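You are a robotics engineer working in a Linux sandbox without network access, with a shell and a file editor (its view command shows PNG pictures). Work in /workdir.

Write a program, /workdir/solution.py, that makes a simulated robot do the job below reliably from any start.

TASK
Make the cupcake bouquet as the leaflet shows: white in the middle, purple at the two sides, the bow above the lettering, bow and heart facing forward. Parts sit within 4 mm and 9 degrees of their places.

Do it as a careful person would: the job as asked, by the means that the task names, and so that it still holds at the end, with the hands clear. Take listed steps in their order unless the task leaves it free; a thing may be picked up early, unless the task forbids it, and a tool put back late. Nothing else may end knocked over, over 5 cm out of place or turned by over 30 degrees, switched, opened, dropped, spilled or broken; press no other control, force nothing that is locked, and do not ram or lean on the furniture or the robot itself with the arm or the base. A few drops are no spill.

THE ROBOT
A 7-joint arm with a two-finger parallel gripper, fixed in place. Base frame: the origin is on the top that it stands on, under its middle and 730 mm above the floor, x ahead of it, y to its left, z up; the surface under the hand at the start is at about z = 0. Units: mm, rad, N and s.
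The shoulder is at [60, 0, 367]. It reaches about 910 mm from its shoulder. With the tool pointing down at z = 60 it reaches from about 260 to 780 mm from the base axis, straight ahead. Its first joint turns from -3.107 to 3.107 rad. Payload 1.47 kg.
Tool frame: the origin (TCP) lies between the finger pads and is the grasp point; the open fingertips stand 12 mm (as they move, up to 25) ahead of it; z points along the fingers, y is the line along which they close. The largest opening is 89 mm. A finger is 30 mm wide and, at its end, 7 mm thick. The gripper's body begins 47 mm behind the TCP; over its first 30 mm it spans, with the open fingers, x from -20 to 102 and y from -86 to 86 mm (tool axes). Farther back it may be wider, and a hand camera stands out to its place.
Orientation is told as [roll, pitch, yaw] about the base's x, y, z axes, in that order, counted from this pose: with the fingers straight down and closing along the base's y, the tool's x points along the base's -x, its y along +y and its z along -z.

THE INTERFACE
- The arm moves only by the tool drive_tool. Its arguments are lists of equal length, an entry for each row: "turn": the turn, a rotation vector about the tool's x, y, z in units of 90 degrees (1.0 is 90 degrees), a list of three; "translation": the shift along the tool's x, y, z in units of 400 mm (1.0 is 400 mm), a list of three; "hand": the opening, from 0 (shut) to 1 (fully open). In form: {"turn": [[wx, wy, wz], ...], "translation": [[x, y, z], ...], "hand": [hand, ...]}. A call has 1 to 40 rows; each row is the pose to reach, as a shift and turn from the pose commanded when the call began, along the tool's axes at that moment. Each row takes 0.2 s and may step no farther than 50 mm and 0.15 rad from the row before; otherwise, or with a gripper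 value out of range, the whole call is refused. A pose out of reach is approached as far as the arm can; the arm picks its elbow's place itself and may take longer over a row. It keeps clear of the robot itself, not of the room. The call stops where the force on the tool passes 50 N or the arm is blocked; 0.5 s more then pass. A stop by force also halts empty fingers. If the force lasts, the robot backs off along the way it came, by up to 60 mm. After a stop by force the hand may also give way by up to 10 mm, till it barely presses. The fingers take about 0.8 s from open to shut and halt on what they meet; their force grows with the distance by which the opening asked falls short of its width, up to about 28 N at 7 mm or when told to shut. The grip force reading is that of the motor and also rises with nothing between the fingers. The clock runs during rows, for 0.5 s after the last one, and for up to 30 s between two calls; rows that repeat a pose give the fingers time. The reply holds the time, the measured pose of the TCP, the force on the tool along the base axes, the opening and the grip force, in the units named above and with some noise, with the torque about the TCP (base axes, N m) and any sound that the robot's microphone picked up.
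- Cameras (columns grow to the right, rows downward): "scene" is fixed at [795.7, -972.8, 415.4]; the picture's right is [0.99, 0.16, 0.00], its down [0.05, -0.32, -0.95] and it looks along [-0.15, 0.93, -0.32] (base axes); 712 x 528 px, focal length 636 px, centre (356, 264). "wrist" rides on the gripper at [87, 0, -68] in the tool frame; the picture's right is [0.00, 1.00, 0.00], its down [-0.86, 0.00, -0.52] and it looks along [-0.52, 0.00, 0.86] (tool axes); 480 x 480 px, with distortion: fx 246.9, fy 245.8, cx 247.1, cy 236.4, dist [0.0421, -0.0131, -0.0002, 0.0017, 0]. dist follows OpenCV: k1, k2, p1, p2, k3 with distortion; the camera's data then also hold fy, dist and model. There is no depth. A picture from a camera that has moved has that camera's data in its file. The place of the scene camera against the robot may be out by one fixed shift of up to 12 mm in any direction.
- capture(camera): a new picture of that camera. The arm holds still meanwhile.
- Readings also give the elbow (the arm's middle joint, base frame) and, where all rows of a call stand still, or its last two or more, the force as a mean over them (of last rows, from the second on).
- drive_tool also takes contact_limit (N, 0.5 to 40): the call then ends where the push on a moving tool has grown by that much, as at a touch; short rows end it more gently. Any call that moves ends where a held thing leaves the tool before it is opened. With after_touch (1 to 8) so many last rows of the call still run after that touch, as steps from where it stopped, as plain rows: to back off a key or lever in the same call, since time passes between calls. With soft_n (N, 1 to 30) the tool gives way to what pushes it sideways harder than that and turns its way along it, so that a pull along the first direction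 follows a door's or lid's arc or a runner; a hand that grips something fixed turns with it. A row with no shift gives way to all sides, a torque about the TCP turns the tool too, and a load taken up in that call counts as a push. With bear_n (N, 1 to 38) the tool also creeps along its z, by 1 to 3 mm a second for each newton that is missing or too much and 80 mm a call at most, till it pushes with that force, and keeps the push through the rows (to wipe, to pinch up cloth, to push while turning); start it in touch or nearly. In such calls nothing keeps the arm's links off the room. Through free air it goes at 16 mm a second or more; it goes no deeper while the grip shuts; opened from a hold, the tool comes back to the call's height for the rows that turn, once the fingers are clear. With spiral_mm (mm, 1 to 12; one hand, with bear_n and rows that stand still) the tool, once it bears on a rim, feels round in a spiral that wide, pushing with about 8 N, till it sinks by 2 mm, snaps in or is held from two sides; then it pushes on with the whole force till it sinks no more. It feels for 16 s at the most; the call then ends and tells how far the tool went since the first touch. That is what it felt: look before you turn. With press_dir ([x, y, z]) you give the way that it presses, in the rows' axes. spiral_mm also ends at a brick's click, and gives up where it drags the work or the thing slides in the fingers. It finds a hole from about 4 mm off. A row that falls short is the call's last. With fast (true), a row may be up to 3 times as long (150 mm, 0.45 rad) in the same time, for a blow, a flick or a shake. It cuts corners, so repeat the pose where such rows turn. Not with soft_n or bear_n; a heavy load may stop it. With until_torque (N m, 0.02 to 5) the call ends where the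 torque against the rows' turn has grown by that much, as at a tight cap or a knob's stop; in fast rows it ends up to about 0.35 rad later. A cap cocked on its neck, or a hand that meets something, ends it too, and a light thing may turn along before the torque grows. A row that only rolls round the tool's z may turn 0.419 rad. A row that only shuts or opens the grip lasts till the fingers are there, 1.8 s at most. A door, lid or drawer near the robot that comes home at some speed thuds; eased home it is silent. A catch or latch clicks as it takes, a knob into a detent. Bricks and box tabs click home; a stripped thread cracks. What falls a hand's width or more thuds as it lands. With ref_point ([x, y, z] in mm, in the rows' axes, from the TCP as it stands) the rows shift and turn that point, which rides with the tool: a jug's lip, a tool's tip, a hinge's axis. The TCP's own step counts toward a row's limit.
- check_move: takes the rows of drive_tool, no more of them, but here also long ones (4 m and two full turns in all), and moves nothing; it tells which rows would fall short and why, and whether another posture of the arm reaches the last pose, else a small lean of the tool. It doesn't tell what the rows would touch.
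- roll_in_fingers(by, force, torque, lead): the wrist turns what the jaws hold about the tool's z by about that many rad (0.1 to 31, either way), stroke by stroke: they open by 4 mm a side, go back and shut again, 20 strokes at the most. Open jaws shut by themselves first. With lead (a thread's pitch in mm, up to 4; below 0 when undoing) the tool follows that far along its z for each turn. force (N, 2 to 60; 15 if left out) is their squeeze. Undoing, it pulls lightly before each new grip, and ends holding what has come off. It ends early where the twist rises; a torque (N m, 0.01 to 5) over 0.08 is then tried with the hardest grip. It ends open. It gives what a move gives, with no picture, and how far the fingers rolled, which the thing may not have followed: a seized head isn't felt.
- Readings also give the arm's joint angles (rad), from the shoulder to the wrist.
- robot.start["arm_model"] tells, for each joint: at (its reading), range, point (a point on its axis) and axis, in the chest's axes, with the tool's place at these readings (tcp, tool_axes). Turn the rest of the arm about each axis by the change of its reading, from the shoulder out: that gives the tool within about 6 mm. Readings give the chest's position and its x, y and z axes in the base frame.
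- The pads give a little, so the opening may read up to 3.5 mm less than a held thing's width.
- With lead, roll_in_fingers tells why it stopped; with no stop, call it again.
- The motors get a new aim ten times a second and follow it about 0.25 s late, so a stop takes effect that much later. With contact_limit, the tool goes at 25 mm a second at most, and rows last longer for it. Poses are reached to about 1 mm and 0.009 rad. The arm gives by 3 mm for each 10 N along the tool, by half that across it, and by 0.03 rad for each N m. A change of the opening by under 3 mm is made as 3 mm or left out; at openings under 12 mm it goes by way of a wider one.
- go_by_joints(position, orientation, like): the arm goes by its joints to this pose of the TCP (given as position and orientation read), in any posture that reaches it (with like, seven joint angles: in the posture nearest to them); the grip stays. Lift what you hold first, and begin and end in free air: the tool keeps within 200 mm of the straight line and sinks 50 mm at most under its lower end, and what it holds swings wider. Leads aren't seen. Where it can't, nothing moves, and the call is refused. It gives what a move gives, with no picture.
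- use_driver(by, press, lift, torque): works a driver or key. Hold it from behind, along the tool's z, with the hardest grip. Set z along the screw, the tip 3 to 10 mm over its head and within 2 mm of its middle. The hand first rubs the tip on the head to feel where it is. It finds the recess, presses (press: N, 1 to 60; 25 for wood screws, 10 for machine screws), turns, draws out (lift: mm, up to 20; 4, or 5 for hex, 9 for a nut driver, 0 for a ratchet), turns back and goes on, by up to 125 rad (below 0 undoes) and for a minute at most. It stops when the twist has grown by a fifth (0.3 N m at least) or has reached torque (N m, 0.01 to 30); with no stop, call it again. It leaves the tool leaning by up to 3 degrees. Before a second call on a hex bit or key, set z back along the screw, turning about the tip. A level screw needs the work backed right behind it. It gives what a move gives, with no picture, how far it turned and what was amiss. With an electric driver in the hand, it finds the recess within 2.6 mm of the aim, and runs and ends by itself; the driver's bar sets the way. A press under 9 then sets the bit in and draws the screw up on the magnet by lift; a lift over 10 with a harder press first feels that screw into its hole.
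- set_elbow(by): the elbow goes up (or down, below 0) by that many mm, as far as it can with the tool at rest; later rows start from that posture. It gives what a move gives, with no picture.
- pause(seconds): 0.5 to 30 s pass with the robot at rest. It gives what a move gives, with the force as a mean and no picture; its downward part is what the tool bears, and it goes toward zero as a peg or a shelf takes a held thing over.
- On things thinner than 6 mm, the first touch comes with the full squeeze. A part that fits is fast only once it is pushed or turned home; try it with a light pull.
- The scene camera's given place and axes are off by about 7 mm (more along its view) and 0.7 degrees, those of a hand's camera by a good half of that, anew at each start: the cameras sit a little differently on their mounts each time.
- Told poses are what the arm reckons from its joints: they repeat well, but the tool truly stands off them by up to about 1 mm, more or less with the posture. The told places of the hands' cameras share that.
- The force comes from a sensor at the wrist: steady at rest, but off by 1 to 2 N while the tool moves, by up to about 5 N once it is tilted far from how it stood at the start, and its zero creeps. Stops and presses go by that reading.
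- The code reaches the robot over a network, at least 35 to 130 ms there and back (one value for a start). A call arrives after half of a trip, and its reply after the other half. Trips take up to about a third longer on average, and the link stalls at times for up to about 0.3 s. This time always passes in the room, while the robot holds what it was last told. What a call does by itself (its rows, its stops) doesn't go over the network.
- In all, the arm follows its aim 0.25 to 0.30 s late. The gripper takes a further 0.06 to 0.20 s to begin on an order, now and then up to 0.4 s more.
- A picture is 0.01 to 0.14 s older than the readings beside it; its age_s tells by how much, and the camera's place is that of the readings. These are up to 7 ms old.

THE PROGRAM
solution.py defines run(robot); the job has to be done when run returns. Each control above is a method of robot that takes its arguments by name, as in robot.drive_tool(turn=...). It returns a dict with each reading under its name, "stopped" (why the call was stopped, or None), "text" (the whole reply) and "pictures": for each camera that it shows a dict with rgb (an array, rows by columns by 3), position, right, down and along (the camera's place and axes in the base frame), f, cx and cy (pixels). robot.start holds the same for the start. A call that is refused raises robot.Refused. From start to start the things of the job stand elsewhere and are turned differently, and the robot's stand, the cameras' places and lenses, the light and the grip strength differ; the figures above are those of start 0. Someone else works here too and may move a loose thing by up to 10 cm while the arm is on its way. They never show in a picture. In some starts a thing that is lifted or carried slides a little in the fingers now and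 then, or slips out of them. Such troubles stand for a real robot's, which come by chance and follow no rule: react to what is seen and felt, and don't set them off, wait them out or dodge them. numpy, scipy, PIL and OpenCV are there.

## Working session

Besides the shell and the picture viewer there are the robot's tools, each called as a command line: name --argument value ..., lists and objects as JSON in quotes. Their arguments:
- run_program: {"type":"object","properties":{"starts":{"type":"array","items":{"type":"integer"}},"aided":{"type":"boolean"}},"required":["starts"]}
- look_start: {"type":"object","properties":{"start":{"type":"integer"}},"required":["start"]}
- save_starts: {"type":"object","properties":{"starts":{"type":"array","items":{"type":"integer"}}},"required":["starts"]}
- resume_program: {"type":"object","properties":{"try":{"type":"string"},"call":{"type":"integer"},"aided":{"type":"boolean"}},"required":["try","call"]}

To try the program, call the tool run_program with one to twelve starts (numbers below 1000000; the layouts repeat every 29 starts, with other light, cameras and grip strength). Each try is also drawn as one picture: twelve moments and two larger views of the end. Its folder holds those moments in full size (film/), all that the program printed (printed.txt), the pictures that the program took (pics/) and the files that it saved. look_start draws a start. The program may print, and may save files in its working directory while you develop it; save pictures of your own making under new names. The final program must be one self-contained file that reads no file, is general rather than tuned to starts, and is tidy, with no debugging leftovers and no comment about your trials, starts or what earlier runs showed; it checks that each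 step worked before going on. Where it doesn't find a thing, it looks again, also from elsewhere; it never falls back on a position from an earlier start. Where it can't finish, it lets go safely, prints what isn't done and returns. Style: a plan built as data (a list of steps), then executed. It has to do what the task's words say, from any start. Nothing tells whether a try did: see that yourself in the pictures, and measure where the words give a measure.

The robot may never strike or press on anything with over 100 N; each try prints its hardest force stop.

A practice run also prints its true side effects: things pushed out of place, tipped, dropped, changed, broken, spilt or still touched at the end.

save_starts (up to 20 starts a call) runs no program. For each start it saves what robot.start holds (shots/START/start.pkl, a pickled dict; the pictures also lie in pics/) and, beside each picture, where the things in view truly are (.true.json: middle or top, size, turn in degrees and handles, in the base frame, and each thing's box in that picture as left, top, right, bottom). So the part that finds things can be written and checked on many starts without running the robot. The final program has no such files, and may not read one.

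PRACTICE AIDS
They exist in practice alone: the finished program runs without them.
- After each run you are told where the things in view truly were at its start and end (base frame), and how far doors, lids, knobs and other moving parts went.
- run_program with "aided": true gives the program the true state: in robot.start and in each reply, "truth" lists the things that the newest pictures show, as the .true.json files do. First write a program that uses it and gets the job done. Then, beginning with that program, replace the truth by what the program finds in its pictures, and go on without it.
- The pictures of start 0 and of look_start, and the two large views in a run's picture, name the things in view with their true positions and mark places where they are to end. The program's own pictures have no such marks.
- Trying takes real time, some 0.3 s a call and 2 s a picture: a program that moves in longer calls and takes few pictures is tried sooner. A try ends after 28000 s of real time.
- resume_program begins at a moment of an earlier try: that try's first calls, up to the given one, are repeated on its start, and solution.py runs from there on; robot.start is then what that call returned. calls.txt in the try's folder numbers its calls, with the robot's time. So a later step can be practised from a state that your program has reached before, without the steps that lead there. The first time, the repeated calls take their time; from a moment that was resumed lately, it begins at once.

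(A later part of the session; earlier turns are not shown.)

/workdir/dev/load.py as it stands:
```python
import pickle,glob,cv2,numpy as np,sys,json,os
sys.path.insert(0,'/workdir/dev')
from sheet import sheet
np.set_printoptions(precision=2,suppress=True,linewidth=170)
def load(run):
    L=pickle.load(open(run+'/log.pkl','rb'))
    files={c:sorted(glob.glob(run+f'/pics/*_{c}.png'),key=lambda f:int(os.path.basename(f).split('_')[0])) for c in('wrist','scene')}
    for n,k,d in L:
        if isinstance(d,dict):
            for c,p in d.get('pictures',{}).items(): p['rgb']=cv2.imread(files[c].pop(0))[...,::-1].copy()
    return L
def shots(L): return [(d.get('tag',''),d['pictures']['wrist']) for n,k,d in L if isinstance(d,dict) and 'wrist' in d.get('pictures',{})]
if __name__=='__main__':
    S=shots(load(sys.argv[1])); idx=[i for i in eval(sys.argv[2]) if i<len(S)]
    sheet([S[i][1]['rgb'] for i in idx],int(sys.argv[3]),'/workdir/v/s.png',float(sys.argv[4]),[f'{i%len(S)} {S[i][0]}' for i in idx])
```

```bash
cd /workdir && cat dev/c2.py; cat dev/brief.sh; cat dev/log.sh; ls runs/047_start76
```

```text
from env import *
# every cupcake grip: readings from the squeeze to the lift
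n=ch=left=0
for run in sorted(sum([glob.glob('runs/'+a+'*') for a in sys.argv[1:]],[])):
    L=pickle.load(open(run+'/log.pkl','rb'))
    for i,(nm,k,d) in enumerate(L):
        if nm=='drive_tool' and isinstance(d,dict) and d['tag'].endswith('close_on/grip') and abs(k['hand'][-1]*89-43.3)<.1:
            n+=1; j=i+1
            while L[j][0]!='capture': j+=1
            seq=[(L[m][0][0],L[m][2]['opening'],L[m][2]['grip_force'],'L' if L[m][2]['stopped'] else '') for m in range(i,j)]
            ch+=sum(s[0]=='p' for s in seq)>2
            if any(s[3] for s in seq): left+=1; print(run[5:],i,' '.join(f'{a}{b}/{c}{e}' for a,b,c,e in seq))
print(n,ch,left)
#!/bin/sh
grep -E "RAISED|STOP|REFUSED|Error|File|dev drop|grip cost|sight.*->|insert .*->|put_down|find_missing|gauge " runs/$1/dev.txt | grep -v "take .*RAISED\|approach .*RAISED\|insert .*RAISED\|attempt.*Lost\|resists" | sed -e 's/the force on the tool changed by as much as was asked; the commanded pose now lies on the row.s line, as far along as the tool got/TOUCH/' -e 's/execute.attempt.//' | cut -c1-${2:-150} | head -${3:-50}; cat runs/$1/printed.txt
#!/bin/sh
# compact log of one run from a pattern on
awk "/$2/{f=1} f" runs/$1/dev.txt | sed -e 's/the force on the tool changed by as much as was asked; the commanded pose now lies on the row.s line, as far along as the tool got/TOUCH/' -e 's/execute.attempt.//' | grep -v "measure_held.*-> V\|locate_seat.*-> T\|update \[\|approach.*-> \[\|take.*-> None\|attempt.*-> None\|^ *\[<pot" | cut -c1-${4:-170} | head -${3:-60}
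calls.txt
dev.txt
film
film.png
log.pkl
pics
printed.txt
solution.py
```

```bash
cd /workdir && grep -n "held 0.90 48.0" runs/047_start76/dev.txt; python3 - <<'E'
import pickle
L=pickle.load(open('runs/047_start76/log.pkl','rb'))
for i,(nm,k,d) in enumerate(L):
    if isinstance(d,dict) and 205<i<440 and nm!='capture' and ('grip' in d['tag'] or d['grip_force']>3.5 or max(abs(x) for x in d['force'])>4):
        print(i,nm,d['tag'][-45:],k.get('hand',[0])[-1]*89 if 'hand' in k else '',d['opening'],d['grip_force'],d['force'],(d['stopped'] or '')[:30])
E
```

```text
116:   held 0.90 48.0 25.3 [-0.03 -0.26 -0.02] [0.04 0.06 0.02] 
139:   held 0.90 48.0 25.1 [ 3.54 -0.18 -4.2 ] [ 0.01 -2.28 -0.  ] NOTE
206 go_by_joints ver_over/go_to_work/go/travel/<genexpr>/swing  48.0 25.2 [0.3, 0.3, -0.8] 
208 drive_tool execute/attempt/insert/slide 42.0 48.0 24.5 [0.3, 0.2, -0.9] 
210 drive_tool execute/attempt/insert/slide 42.0 48.0 24.5 [0.2, 0.4, -0.5] 
211 drive_tool execute/attempt/insert/lower_into/slide 42.0 48.0 24.9 [2.6, 1.3, 1.6] 
213 drive_tool execute/attempt/insert/release/grip 58.99999999999999 58.9 0.1 [0.1, 0.0, -0.7] 
216 drive_tool execute/attempt/fetch/take/approach/grip 64.0 64.0 0.2 [0.1, 0.6, -0.6] 
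224 drive_tool execute/attempt/fetch/take/close_on/grip 52.0 51.9 0.1 [-0.2, -0.2, 0.3] 
225 drive_tool execute/attempt/fetch/take/close_on/grip 46.1 46.8 1.5 [-0.2, -0.1, 1.4] 
226 drive_tool execute/attempt/fetch/take/close_on/grip 42.7 42.5 3.7 [0.2, 0.3, 2.1] 
227 pause attempt/fetch/take/close_on/await_steady_grip  42.5 3.7 [0.1, 0.0, 2.3] 
228 pause attempt/fetch/take/close_on/await_steady_grip  42.5 3.1 [0.1, -0.1, 2.4] 
229 drive_tool execute/attempt/fetch/take/withdraw/slide 42.7 42.5 3.8 [0.0, -0.1, -0.3] 
233 drive_tool execute/attempt/insert/slide 42.7 42.5 3.8 [0.6, -0.2, -0.2] 
235 drive_tool execute/attempt/insert/slide 42.7 42.5 3.7 [0.5, -0.2, -0.1] 
236 drive_tool execute/attempt/insert/lower_into/slide 42.7 42.5 3.6 [0.2, -0.1, -0.3] 
238 drive_tool execute/attempt/insert/release/grip 57.0 56.6 0.0 [0.2, -0.2, 0.1] 
241 drive_tool execute/attempt/fetch/take/approach/grip 64.0 63.6 0.0 [0.1, 0.1, 0.0] 
248 drive_tool execute/attempt/fetch/take/close_on/grip 52.0 51.5 0.1 [0.1, -0.4, 0.3] 
249 drive_tool execute/attempt/fetch/take/close_on/grip 46.1 46.8 1.8 [-0.1, -0.4, 1.7] 
250 drive_tool execute/attempt/fetch/take/close_on/grip 42.7 45.2 8.9 [-0.1, -0.4, 1.0] stopped in row 1: the held thi
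251 pause attempt/fetch/take/close_on/await_steady_grip  43.7 2.2 [-0.2, -0.3, 0.5] 
252 pause attempt/fetch/take/close_on/await_steady_grip  43.7 2.4 [-0.1, -0.3, 0.6] 
253 pause attempt/fetch/take/close_on/await_steady_grip  43.7 1.8 [-0.1, -0.3, 0.6] 
260 drive_tool attempt/insert/put_down/let_down/release/grip 57.0 57.3 0.0 [0.0, -0.4, 0.4] 
262 drive_tool execute/attempt/fetch/take/approach/grip 64.0 64.0 0.0 [-0.1, -0.4, 0.4] 
269 drive_tool execute/attempt/fetch/take/close_on/grip 52.0 51.9 0.1 [-0.1, 0.1, 0.0] 
270 drive_tool execute/attempt/fetch/take/close_on/grip 46.1 46.0 1.6 [-0.1, 0.0, 0.9] 
271 drive_tool execute/attempt/fetch/take/close_on/grip 42.7 43.7 1.6 [-0.1, 0.0, -0.1] stopped in row 1: the held thi
272 pause attempt/fetch/take/close_on/await_steady_grip  43.7 1.2 [-0.1, 0.0, -0.1] 
273 pause attempt/fetch/take/close_on/await_steady_grip  43.7 1.2 [-0.1, 0.0, -0.1] 
284 drive_tool execute/attempt/insert/release/grip 57.0 57.3 0.0 [-0.2, -0.4, 0.2] 
287 drive_tool execute/attempt/fetch/take/approach/grip 64.0 64.0 0.1 [-0.4, -0.2, -0.2] 
294 drive_tool execute/attempt/fetch/take/close_on/grip 52.0 51.9 0.0 [-0.2, -0.6, 0.3] 
295 drive_tool execute/attempt/fetch/take/close_on/grip 46.1 45.2 0.9 [0.1, -0.6, 1.3] 
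296 drive_tool execute/attempt/fetch/take/close_on/grip 42.7 46.4 8.8 [-0.3, -0.4, 0.3] stopped in row 1: the held thi
297 pause attempt/fetch/take/close_on/await_steady_grip  43.7 2.0 [-0.3, -0.2, 1.4] 
298 pause attempt/fetch/take/close_on/await_steady_grip  43.7 1.8 [-0.3, -0.3, 1.3] 
299 pause attempt/fetch/take/close_on/await_steady_grip  43.7 2.4 [-0.3, -0.4, 1.3] 
310 drive_tool execute/attempt/insert/release/grip 57.0 57.3 0.1 [-0.1, -0.2, 0.0] 
313 drive_tool execute/attempt/fetch/take/approach/grip 64.0 64.0 0.0 [0.0, -0.5, -0.3] 
317 drive_tool execute/attempt/fetch/take/approach/grip 64.0 64.0 0.0 [-0.3, -0.5, 0.3] 
324 drive_tool execute/attempt/fetch/take/close_on/grip 52.0 51.9 0.0 [-0.7, -0.3, -0.1] 
325 drive_tool execute/attempt/fetch/take/close_on/grip 46.1 46.0 1.8 [-0.6, -0.2, 1.1] 
326 drive_tool execute/attempt/fetch/take/close_on/grip 42.7 42.1 17.5 [-1.1, 0.4, 4.6] 
327 pause attempt/fetch/take/close_on/await_steady_grip  43.7 2.4 [-0.8, -0.3, 1.4] 
328 pause attempt/fetch/take/close_on/await_steady_grip  43.7 2.6 [-0.6, -0.3, 1.4] 
329 pause attempt/fetch/take/close_on/await_steady_grip  43.7 2.3 [-0.7, -0.5, 1.5] 
340 drive_tool execute/attempt/insert/release/grip 57.0 56.9 0.0 [-0.3, -0.2, -0.1] 
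343 drive_tool execute/attempt/fetch/take/approach/grip 64.0 64.0 0.1 [-0.2, -0.4, 0.1] 
351 drive_tool execute/attempt/fetch/take/close_on/grip 52.0 51.9 0.1 [0.1, -0.7, 0.6] 
352 drive_tool execute/attempt/fetch/take/close_on/grip 46.1 44.1 17.2 [0.2, 0.4, 6.9] 
353 drive_tool execute/attempt/fetch/take/close_on/grip 42.7 43.7 0.8 [-0.3, -0.5, 0.3] stopped in row 1: the held thi
354 pause attempt/fetch/take/close_on/await_steady_grip  43.7 1.0 [-0.3, -0.5, 0.3] 
355 pause attempt/fetch/take/close_on/await_steady_grip  43.7 0.9 [-0.2, -0.4, 0.2] 
365 drive_tool execute/attempt/insert/release/grip 57.0 57.3 0.1 [0.0, -0.7, 0.6] 
368 drive_tool execute/attempt/fetch/take/approach/grip 64.0 64.0 0.1 [0.2, -0.9, 0.6] 
374 drive_tool execute/attempt/fetch/take/close_on/grip 52.0 51.9 0.0 [0.1, -0.5, 0.8] 
375 drive_tool execute/attempt/fetch/take/close_on/grip 46.1 45.6 1.7 [-0.2, -0.4, 1.9] 
376 drive_tool execute/attempt/fetch/take/close_on/grip 42.7 48.8 1.3 [0.1, -0.7, 0.9] stopped in row 1: the held thi
377 pause attempt/fetch/take/close_on/await_steady_grip  45.2 6.4 [0.4, -0.9, 1.6] 
378 pause attempt/fetch/take/close_on/await_steady_grip  43.7 2.2 [0.2, -0.7, 1.3] 
379 pause attempt/fetch/take/close_on/await_steady_grip  43.7 2.0 [0.2, -0.6, 1.2] 
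380 pause attempt/fetch/take/close_on/await_steady_grip  43.7 1.8 [0.1, -0.7, 1.3] 
391 drive_tool execute/attempt/insert/release/grip 57.0 57.3 0.1 [-0.6, -0.5, 0.3] 
394 drive_tool execute/attempt/fetch/take/approach/grip 64.0 64.0 0.1 [-0.4, -0.7, 0.3] 
400 drive_tool execute/attempt/fetch/take/close_on/grip 52.0 51.9 0.1 [-0.5, -0.7, 0.4] 
401 drive_tool execute/attempt/fetch/take/close_on/grip 46.1 45.6 2.1 [-0.7, -0.7, 2.1] 
402 drive_tool execute/attempt/fetch/take/close_on/grip 42.7 46.4 0.6 [-0.6, -0.4, 0.1] stopped in row 1: the held thi
403 pause attempt/fetch/take/close_on/await_steady_grip  42.9 0.0 [-0.5, -0.4, 0.2] 
404 pause attempt/fetch/take/close_on/await_steady_grip  41.0 0.1 [0.1, -0.8, 0.4] 
405 pause attempt/fetch/take/close_on/await_steady_grip  40.6 0.0 [-0.1, -0.7, 0.4] 
406 pause attempt/fetch/take/close_on/await_steady_grip  43.7 2.0 [-0.3, -0.6, 1.2] 
407 pause attempt/fetch/take/close_on/await_steady_grip  43.7 1.6 [-0.4, -0.7, 1.4] 
408 pause attempt/fetch/take/close_on/await_steady_grip  43.7 1.8 [-0.3, -0.8, 1.5] 
419 drive_tool execute/attempt/insert/release/grip 57.0 56.9 0.1 [-0.3, -0.5, 0.3] 
422 drive_tool execute/attempt/fetch/take/approach/grip 28.0 28.1 0.1 [-0.4, -0.6, 0.1] 
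428 drive_tool execute/attempt/fetch/take/close_on/grip 15.0 15.2 0.1 [0.2, -0.2, 0.9] 
429 drive_tool execute/attempt/fetch/take/close_on/grip 0.0 12.1 28.1 [0.3, -0.2, 1.0] 
430 pause attempt/fetch/take/close_on/await_steady_grip  12.1 28.2 [0.3, -0.1, 1.0] 
431 pause attempt/fetch/take/close_on/await_steady_grip  12.1 27.4 [0.2, -0.2, 0.9] 
432 drive_tool execute/attempt/fetch/take/withdraw/slide 0.0 12.1 27.9 [0.0, -0.7, 0.5] 
434 go_by_joints ver_over/go_to_work/go/travel/<genexpr>/swing  12.1 27.2 [0.0, -0.4, 0.8] 
435 go_by_joints ver_over/go_to_work/go/travel/<genexpr>/swing  12.1 27.9 [-0.1, -0.4, 0.0] 
437 drive_tool execute/attempt/insert/slide 0.0 12.1 27.5 [-0.7, -0.4, 0.4] 
439 drive_tool execute/attempt/insert/slide 0.0 12.1 28.1 [-0.5, -0.4, 0.2] 
```

```bash
cd /workdir && cat src/60_arm.py
```

```text
# ---------------------------------------------------------------- moving the arm

RISES = 60, 130, 230  # heights over a pose from which the arm may come down to it
TOLLS = {25: 1, 6: 12}  # how dear a swing is that keeps so far off things


class Trouble(Exception):
    """Something went wrong in a way that another attempt may mend."""


class NoWay(Trouble):
    """The arm cannot get to a posture."""


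class Lost(Trouble):
    """A thing is not where it was thought to be."""

    def __init__(self, kind, place):
        super().__init__(f'the {kind.name} is not where it was')
        self.kind, self.place = kind, place


def neutral(azimuth):
    """A high pose near the column, from which the whole table can be reached."""
    outward = about(2, azimuth) @ X
    return pose(SHOULDER * X + 420 * outward + 440 * Z, axes_along(-Z, outward))


def bearing(place):
    return math.atan2(place[1], place[0] - SHOULDER[0])


def swing_path(a, b):
    """Postures evenly between two postures, and the places of the TCP in them."""
    path = np.linspace(a, b, 6 + int(np.abs(b - a).max() / 0.04))
    return path, forward(path)[0][:, :3, 3]


def swing_is_clear(a, b, hand, things, room):
    """Whether the arm can swing from one posture to another, with up to this much room the farther from both."""
    path, track = swing_path(a, b)
    gaps = clearance(*robot_balls(path, hand), things)
    ends = [gaps[i] - 2 + 0.1 * np.maximum(norm(track - track[i], axis=1) - 60, 0) for i in (0, -1)]
    return bool((gaps >= np.minimum(np.minimum(*ends), room)).all())


def legs(a, b):
    """The ends of the pieces of a swing that are each straight enough, and roll the arm little enough, for one call."""
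    _, track = swing_path(a, b)
    line = np.linspace(track[0], track[-1], len(track))
    straight = norm(track - line, axis=1).max() < 160 and track[:, 2].min() > line[:, 2].min() - 35
    if straight and np.abs(b - a)[[2, 4]].max() < 0.75:
        return [b]
    return legs(a, (a + b) / 2) + legs((a + b) / 2, b)


def stopovers(posture, least_rise):
    """Postures by way of which the arm may leave or reach a posture; the last is the neutral one."""
    tool = forward(posture)[0]
    away = about(2, bearing(tool[:3, 3])) @ X * np.clip((500 - norm(tool[:2, 3])) / 400, -0.6, 0.6)
    raised = [pose(way * rise) @ tool for rise in RISES if rise >= least_rise for way in (Z, Z + away)]
    high = postures([neutral(bearing(tool[:3, 3]))])[0]
    return [q for q in (*postures(raised, near=posture), np.r_[high[:4], posture[4:]], high) if np.isfinite(q[0])]


def route(start, goal, hand, things, least_rise):
    """The shortest clear way from one posture to another as a list of postures, or None."""
    leaving, reaching = stopovers(start, least_rise), stopovers(goal, least_rise)
    nodes = np.array([start, *leaving, (leaving[-1] + reaching[-1]) / 2, *reaching, goal])
    lengths = 0.5 + norm(nodes - nodes[:, None], axis=2) - 0.5 * np.eye(len(nodes))
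    allowed = np.tile(np.r_[clearance(*robot_balls(nodes[:-1], hand), things) > 8, True], (len(nodes), 1))
    if least_rise and forward(start)[0][2, 3] < 350:
        allowed[0, len(leaving) + 1:] = False
    if least_rise and forward(goal)[0][2, 3] < 350:
        allowed[:-len(reaching) - 1, -1] = False
    queue, reached = [(0, 0, [0], 0)], set()
    while queue:
        _, cost, way, room = heapq.heappop(queue)
        last = way[-1]
        if last in reached or last and not swing_is_clear(*nodes[way[-2:]], hand, things, room):
            continue
        if last == len(nodes) - 1:
            return [end for a, b in itertools.pairwise(nodes[way]) for end in legs(a, b)]
        reached.add(last)
        for i, (room, toll) in itertools.product(np.flatnonzero(allowed[last]), TOLLS.items()):
            so_far = cost + toll * lengths[last, i]
            heapq.heappush(queue, (so_far + lengths[i, -1], so_far, way + [i], room))
    return None


class Arm:
    def __init__(self, robot):
        self.robot = robot
        self.asked = FULL_OPENING
        self.note(robot.start)

    def note(self, reply, aim=None):
        """Takes in the readings. `aim` is the pose last commanded, from which the next rows count."""
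        self.tool = pose(reply['position'], Rotation.from_euler('xyz', reply['orientation']).as_matrix() @ DOWN_AXES)
        self.joints = np.array(reply['joint angles'])
        self.opening, self.grip_force = reply['opening'], reply['grip_force']
        self.stopped = reply.get('stopped')
        self.aim = self.tool if aim is None or self.stopped or apart(aim, self.tool)[0] > 4 else aim

    def drive(self, rows, opening, **options):
        self.asked = opening
        reply = self.robot.drive_tool(turn=(rows[:, 3:] / (math.pi / 2)).tolist(), translation=(rows[:, :3] / 400).tolist(),
                                      hand=[float(opening) / FULL_OPENING] * len(rows), **options)
        self.note(reply, None if 'soft_n' in options else self.aim @ twist(rows[-1]))

    def grip(self, opening):
        self.drive(np.zeros((1, 6)), opening)

    def await_steady_grip(self):
        """Waits until the fingers, which may chatter on a soft part, have come to rest."""
        readings = []
        for _ in range(20):
            readings.append((self.opening, self.grip_force))
            if len(readings) > 2 and (np.ptp(readings[-3:], axis=0) < (0.6, 1.5)).all():
                return
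            self.note(self.robot.pause(seconds=0.6), self.aim)

    def slide(self, goal, pace=20.0, **options):
        """Goes straight towards a pose, `pace` mm a row, and tells how far from it the tool ended."""
        step = untwist(inv(self.aim) @ goal)
        count = int(np.clip(math.ceil(max(norm(step[:3]) / pace, norm(step[3:]) / 0.08)), 1, 40))
        self.drive(step * np.arange(1, count + 1)[:, None] / count, self.asked, **options)
        distance, angle = apart(self.tool, goal)
        return max(distance, 60 * angle)

    def bear(self, direction, **forces):
        """Presses in a direction for three seconds, giving way to the sides."""
        self.drive(np.zeros((15, 6)), self.asked, press_dir=(direction @ self.tool[:3, :3]).tolist(), **forces)

    def swing(self, posture):
        """Goes by the joints and tells whether it arrived.

        If that is refused, it feels its way straight there or, if the tool has to turn, goes in two halves.
        """
        goal = forward(posture)[0]
        orientation = Rotation.from_matrix(goal[:3, :3] @ DOWN_AXES).as_euler('xyz')
        try:
            self.note(self.robot.go_by_joints(position=goal[:3, 3].tolist(), orientation=orientation.tolist(),
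                                              like=posture.tolist()), goal)
        except self.robot.Refused:
            distance, angle = apart(self.tool, goal)
            if angle > 15 * DEG:
                return self.swing((self.joints + posture) / 2) and self.swing(posture)
            if distance > 1.2 * RISES[-1] or angle > 3 * DEG:
                raise
            self.slide(goal, pace=5, contact_limit=5)
        return apart(self.tool, goal)[0] < 5

    def travel(self, goal, hand, things):
        """Takes a clear way to a posture, and tells whether the arm arrived or was stopped on the way."""
        for least_rise in (0, *RISES):
            way = route(self.joints, goal, hand, things, least_rise)
            if way:
                with contextlib.suppress(self.robot.Refused):
                    return all(self.swing(posture) for posture in way)
        raise NoWay('the arm has no clear way')
```

```bash
cd /workdir && ls runs | tail -45 | tr '\n' ' '; cat > dev/c3.py <<'E'
from env import *
# cupcake grips per start: chatter and readings
for run in sorted(sum([glob.glob('runs/'+a+'*') for a in sys.argv[1:]],[])):
    try: L=pickle.load(open(run+'/log.pkl','rb'))
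    except Exception: continue
    out=[]
    for i,(nm,k,d) in enumerate(L):
        if nm=='drive_tool' and isinstance(d,dict) and d['tag'].endswith('close_on/grip') and 42.5<k['hand'][-1]*89<43.5:
            j=i+1
            while L[j][0]=='pause': j+=1
            i0=i-1 if L[i-1][1]['hand'][-1]*89<50 else i
            f=[L[m][2]['grip_force'] for m in range(i0,j)]
            ch=j-i>3 or any(L[m][2]['stopped'] for m in range(i0,j)) or max(f)>5
            out.append(f"{'*' if ch else ' '}{L[j-1][2]['opening']}/{f[-1]}({max(f):.0f})")
    cup=[d['grip_force'] for nm,k,d in L if nm=='pause' and d['grip_force']>15]
    print(run[5:],f'{np.median(cup):.1f}' if cup else '',' '.join(out))
E
cd /workdir && PYTHONPATH=dev python3 dev/c3.py 044 045 047; cat runs/046*/printed.txt | head -50; cat runs/046*/solution.py | tail -40
```

```text
037_start27 037_start4 037_start5 037_start6 037_start7 038_start5 039_start6 040_start27 041_start27 042_start27 043_start27 044_start30 044_start31 044_start32 044_start40 044_start42 044_start43 044_start45 044_start49 044_start54 045_start43 045_start60 045_start61 045_start62 045_start63 045_start64 045_start65 045_start66 045_start67 045_start68 045_start69 045_start70 046_start43 047_start71 047_start72 047_start73 047_start74 047_start75 047_start76 047_start77 047_start78 047_start79 047_start80 047_start81 047_start82 A
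46.8/6.9L 44.8/2.5 44.5/1.8 44.5/1.6
44.8/2.3 44.5/2.2 44.5/1.7 44.5/1.9
44.5/1.8 44.5/2.6 44.5/1.4 44.8/2.1
44.5/1.9 44.5/2.0 44.5/2.3 44.5/2.1
44.5/2.1 44.5/2.2 44.5/1.8 44.5/1.9
44.5/2.0 44.5/1.8 44.5/1.9 44.5/1.8
44.5/2.1 44.5/1.4 44.5/1.1 44.5/1.9
44.5/2.0 44.5/1.5 44.5/1.4 44.5/1.8
44.8/1.8 44.5/1.7 44.5/1.5 44.5/1.1
40.3/16.2 43.7/1.2 43.7/1.6 43.7/1.5
44.5/1.6 44.5/1.6 44.5/1.1 44.0/1.2
44.0/1.5 44.0/1.1 44.0/1.1 44.0/1.0
44.0/1.6 44.0/1.7 44.0/1.2 44.0/1.5
44.0/1.5 44.0/1.2 44.0/1.3 44.0/1.0
B
46.8/1.6 44.0/2.4 44.0/2.7 44.0/2.5 44.0/2.0
46.8/0.8 44.0/2.7 44.0/2.7 44.0/2.5 44.0/2.3
46.8/0.8 44.0/3.0 44.0/2.5 44.0/3.2 44.0/2.4
45.6/11.8 44.0/2.5 44.0/2.6 44.0/2.1 44.0/2.7
46.8/0.7 44.0/2.8 43.7/2.0 43.7/1.8 43.7/2.2
46.8/1.9 44.0/2.4 43.7/2.3 43.7/2.0 43.7/2.2
45.9/2.4 44.0/2.4 44.0/1.8 44.0/2.0 44.0/1.9
46.5/1.1 44.5/2.0 44.5/1.6 44.5/1.6 44.5/1.4
46.8/1.0 43.7/1.8 43.7/1.7 43.7/1.9 43.7/2.0
46.8/0.4 43.7/2.7 43.7/1.9 43.7/1.9 43.7/1.8
46.5/1.1 44.0/1.5 44.0/1.4 44.0/1.2 44.0/1.3
46.8/0.3 43.7/1.7 43.7/1.5 43.7/1.4 43.7/2.0
46.8/0.8 43.7/1.4 43.7/1.1 43.7/2.1 43.7/1.4
47.3/0.5 43.7/1.8 43.7/1.8 43.7/1.5 43.7/1.4
C
48.4/0.1 44.0/2.4 44.0/2.8 44.0/2.5 44.0/2.4
48.4/0.3 44.0/3.0 44.0/2.7 44.0/2.5 44.0/2.2
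48.7/0.4 44.0/2.6 44.0/2.8 44.0/2.3 44.0/2.1
48.7/0.3 44.8/2.9L 44.5/2.1 44.5/2.2 44.5/1.3
48.4/0.0 44.0/2.9 43.7/2.4 43.7/1.9 43.7/1.9
48.4/0.1 44.0/2.6 43.7/2.5 43.7/1.6 43.7/1.9
48.4/0.3 44.0/3.0 43.7/2.5 43.7/2.1 43.7/2.1
48.7/0.0 44.0/2.5 44.0/1.6 44.0/1.7 44.0/1.9
47.9/0.3 43.7/2.7 43.7/2.1 43.7/2.3 43.7/2.5
47.9/0.1 44.0/1.5 44.0/0.9 44.0/2.0 44.0/1.4
48.7/0.2 44.0/1.2L 44.0/1.2 44.0/1.0 44.0/0.9
48.4/0.0 44.5/1.9 43.7/7.0 44.0/2.6 43.7/1.4
48.4/0.0 44.5/1.5 44.0/1.0 44.0/1.4 44.0/0.8
48.4/0.1 43.7/1.6 44.0/1.1 44.0/1.1 44.0/1.9
D
46.5/1.3 43.7/2.9 43.7/2.9 43.7/3.1 43.7/2.3
46.5/2.2 43.7/2.8 43.7/2.8 43.7/3.3 43.7/3.0
45.9/1.2 43.7/2.5 43.7/2.7 43.7/2.5 43.7/3.1
46.5/0.8 43.7/2.6 43.7/2.4 43.7/2.4 43.7/2.1
import numpy as np
def run(robot):
    def grip(*o):
        r=robot.drive_tool(turn=[[0,0,0]]*len(o),translation=[[0,0,0]]*len(o),hand=[x/89 for x in o]); return r
    S={'A':[(43.3,)],'B':[(46.5,),(43.3,)],'C':[(48.5,),(43.3,)],'D':[(45.8,),(42.5,)],'E':[(49.5,49.5,46.4,46.4,46.4,43.2,43.2)]}
    out={k:[] for k in S}
    for rep in range(14):
        for k,seq in S.items():
            grip(58); grip(52.7); R=[grip(*o) for o in seq]; R+=[robot.pause(seconds=.6) for _ in range(3)]
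            out[k].append(' '.join(f"{r['opening']}/{r['grip_force']}{'L' if r['stopped'] else ''}" for r in R))
    for k in out:
        print(k); print('\n'.join(out[k]))Traceback (most recent call last):
  File "/workdir/dev/c3.py", line 1, in <module>
    from env import *
  File "/workdir/dev/env.py", line 3, in <module>
    from load import *
  File "/workdir/dev/load.py", line 1, in <module>
    import pickle,glob,cv2,numpy as np,sys,json,os
ModuleNotFoundError: No module named 'cv2'
```

```bash
cd /workdir && python3 dev/c3.py 044 045 047; sed -n 50,80p runs/046*/printed.txt
```

```text
044_start30 19.0 *44.4/2.5(3)  44.9/2.1(3)  44.0/1.6(2) *44.0/1.9(3)  44.4/2.6(3)  44.4/2.2(2)  44.4/1.7(3) *44.4/1.0(13)
044_start31 16.8  44.4/1.3(1)  44.4/2.3(3)  44.4/1.1(1)  44.4/2.5(4)  44.4/2.6(3) *44.4/2.1(3)  44.4/2.6(3)
044_start32 15.8 *44.4/2.1(3)  44.4/2.4(3)  44.9/2.3(3)  44.4/1.1(2)  43.9/1.1(2) *44.4/1.6(2)  44.9/2.5(2)  44.4/2.2(3)
044_start40 17.2  44.9/2.5(2)  44.0/2.0(2) *44.4/2.5(19)  44.0/2.1(3) *44.4/1.8(3)  44.4/2.3(2) *44.9/2.2(14)
044_start42 25.0  44.5/2.1(3)  43.2/3.0(3)  44.5/2.5(2)  44.5/2.0(3)  42.4/3.7(4) *44.5/1.2(7)  44.5/1.9(3)
044_start43 17.8  44.5/1.3(3) *44.0/1.1(2)  44.8/2.3(2)  44.5/2.1(3)  44.0/2.7(3)  44.8/2.3(2)  44.5/2.2(3)  44.5/3.0(3)  44.5/1.6(2)
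044_start45 25.3  44.4/2.0(2)  42.9/3.8(4)  42.9/2.8(3) *43.5/2.9(3)  44.4/2.3(2) *44.4/1.3(2)  44.4/2.5(3)
044_start49 20.9  43.9/2.3(3) *43.9/1.7(19) *44.3/1.4(8)  44.3/1.9(3) *44.6/2.6(6)  44.3/2.1(3) *44.3/2.2(2)  43.9/2.5(2)
044_start54 20.9  44.5/1.9(3)  44.5/1.9(2)  44.5/2.3(3) *44.0/1.8(5)  44.5/2.3(2) *43.7/2.6(4)  44.5/2.6(3)
045_start43 17.9  44.0/1.7(2)  44.5/2.2(2) *44.5/1.5(14)  44.0/1.6(2) *44.8/1.5(4) *44.8/1.4(10)  44.0/2.1(2)  44.0/1.3(2)  44.5/1.7(2)
045_start60 17.9  44.4/1.2(2) *44.4/2.0(4)  44.0/1.9(3) *44.8/2.0(4)  44.4/2.0(3)  44.4/1.8(3)  44.4/2.4(3)
045_start61 21.8 *44.4/1.4(16) *44.4/2.5(3)  44.4/2.2(2)  42.4/3.4(4) *44.0/1.7(7)  42.8/3.9(4)  44.4/2.0(2)
045_start62 19.3  44.4/2.1(2)  44.4/2.3(3) *44.4/1.3(16)  43.9/2.0(3) *43.9/2.1(4) *44.4/1.5(4) *43.9/1.7(16) *44.4/2.4(6) *43.9/2.5(17)
045_start63 17.9  44.5/1.5(3)  44.5/2.2(2)  44.1/1.9(2)  44.9/2.0(3) *44.9/1.9(3)  44.5/2.6(4)  44.1/2.8(3)
045_start64 25.0  44.4/2.1(2) *44.4/1.4(1)  44.4/2.2(3)  44.4/2.5(3) *44.4/1.7(7)  43.9/2.0(2) *43.9/1.5(2)  43.9/2.2(2)
045_start65 22.7  44.7/1.8(2) *44.1/1.9(3) *43.5/1.8(2)  44.1/2.0(2)  44.1/2.0(2) *43.5/1.6(3)  44.1/2.4(3)
045_start66 20.6  44.9/1.7(2)  44.9/2.0(3)  44.5/2.2(3) *43.9/1.2(3)  44.9/1.7(2) *44.5/2.2(3)  44.5/2.2(3) *43.9/1.5(2)  44.5/1.3(2)
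045_start67 17.2  44.0/1.6(2)  44.4/1.5(2)  44.0/1.8(3) *44.4/2.6(3) *44.4/2.3(4) *44.4/1.4(3)  44.4/2.0(2)
045_start68 17.6  44.4/2.6(3)  44.9/2.2(3)  44.9/2.2(3)  44.4/1.7(3) *43.7/1.6(2)  44.4/2.5(2)  44.4/2.9(3)
045_start69 20.6  44.4/2.2(2)  44.0/1.6(3)  44.0/2.8(3)  43.6/2.5(3)  44.4/2.2(2)  44.4/3.0(3)  44.0/3.1(4)
045_start70 25.2 *43.9/1.3(2)  42.8/3.3(3)  44.4/2.0(2) *44.4/1.6(5)  43.9/1.7(2)  42.4/2.9(4)  43.9/2.1(2)
047_start71 17.0  43.9/2.3(3)  43.9/2.7(3) *43.6/2.5(3)  43.6/2.4(3)  43.9/2.8(3) *43.9/2.2(13)  43.6/2.5(3)
047_start72 20.9  43.6/2.5(3) *43.2/2.4(7) *43.6/2.1(7)  42.8/2.8(3) *43.9/2.0(5) *43.9/2.8(9) *43.9/2.0(7) *43.6/2.4(2)
047_start73 17.2  43.1/2.2(2)  44.0/2.2(3)  44.5/2.7(3)  43.7/2.7(3)  44.0/2.5(3) *42.3/3.1(12)  44.0/2.5(3)  44.0/1.6(3)
047_start74 23.6  42.4/3.0(4) *42.4/3.3(4) *43.5/0.8(6) *42.9/3.1(4)  42.4/3.6(4) *43.5/2.1(5) *42.9/3.0(18)
047_start75 19.9  44.5/2.5(2)  43.7/1.7(2)  44.0/1.6(2)  44.0/2.0(2)  43.7/2.5(3)  43.7/2.3(3)  44.5/2.2(2)  44.0/2.2(3)  44.0/2.5(3)
047_start76 25.4  42.5/3.1(4) *43.7/1.8(9) *43.7/1.2(2) *43.7/2.4(9) *43.7/2.3(18) *43.7/0.9(17) *43.7/1.8(6) *43.7/1.8(2)
047_start77 24.9 *43.1/1.7(18) *43.1/3.4(3) *42.8/1.8(18)  43.7/2.8(4)  42.8/3.0(3) *44.0/2.3(8)  43.1/3.0(3)
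047_start78 20.0 *43.7/1.5(13)  43.3/3.0(4) *43.3/2.9(3) *43.3/2.5(3)  43.3/2.8(4) *43.7/2.1(10)  43.3/2.5(4) *44.1/2.0(6) *43.7/2.7(3)  43.7/2.1(2)
047_start79 25.7 *43.1/2.1(7)  43.1/2.8(3) *43.6/1.9(10) *44.0/1.9(8) *42.9/1.9(18) *42.9/2.5(7) *44.0/1.3(1) *43.1/1.3(6) *43.6/1.4(1) *43.6/3.1(7)
047_start80 20.2 *43.2/1.7(17)  43.2/3.1(3) *42.9/3.8(6)  43.6/2.1(3)  43.2/3.0(3) *43.9/2.7(3)  43.6/3.3(3)  43.2/2.7(3)
047_start81 25.0  43.2/2.5(2)  43.2/3.8(4) *43.9/1.8(7)  43.2/2.4(2) *42.8/2.4(2)  43.7/3.1(3)  42.8/2.5(3) *43.2/2.0(9)
047_start82 25.2 *44.0/2.4(2) *43.5/0.8(9) *43.5/2.5(11) *43.5/1.5(2) *43.3/1.8(19)  42.4/4.3(5)  42.4/3.7(4) *43.5/1.6(3)
46.5/0.8 43.7/2.6 43.7/2.4 43.7/2.4 43.7/2.1
45.6/6.5 44.8/5.4L 43.7/2.4 43.7/2.1 43.7/2.2
45.6/2.0 43.7/2.0 43.7/2.2 43.7/2.8 43.7/2.1
45.9/1.7 43.1/3.0 43.1/2.8 43.1/2.4 43.1/2.1
45.9/1.2 43.1/2.5 43.1/2.1 43.1/1.9 43.1/2.3
45.6/0.1 43.1/2.0 43.1/2.1 43.1/2.6 43.1/2.5
46.5/0.6 43.1/2.5 43.1/2.1 43.1/2.1 43.1/1.9
45.9/1.0 42.8/2.2 42.8/1.5 42.8/1.9 42.8/1.9
45.9/1.0 42.8/2.3 42.8/2.3 42.8/1.7 42.8/2.2
46.5/0.6 43.1/2.6 43.1/2.1 43.1/2.4 43.1/1.7
45.9/0.4 42.8/2.5 42.8/1.4 42.8/1.7 42.8/1.9
E
44.0/2.2 44.0/2.3 44.0/2.2 44.0/1.8
44.5/2.6 44.5/2.4 44.5/2.2 44.0/2.3
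43.7/2.0 43.7/2.5 43.7/2.3 43.7/3.0
44.0/2.6 44.0/1.7 44.0/2.2 44.0/2.0
44.0/1.8 44.0/2.2 44.0/2.2 44.0/2.1
43.7/1.6 43.7/2.3 43.7/2.5 43.7/2.2
45.1/2.9L 44.0/1.9 43.7/1.9 43.7/1.9
44.0/1.1L 44.0/1.3 44.0/1.8 44.0/2.0
43.1/1.5L 43.1/2.0 43.1/1.8 43.1/2.4
43.7/1.8 43.7/1.2 43.7/1.4 43.7/1.3
43.7/1.7 43.7/1.8 43.7/1.9 43.7/1.8
43.1/1.7 43.7/1.9 43.1/1.5 43.1/1.8
43.7/1.7 43.7/1.5 43.7/1.7 43.7/1.2
43.7/1.5 43.7/1.1 43.7/2.0 43.7/1.5
```

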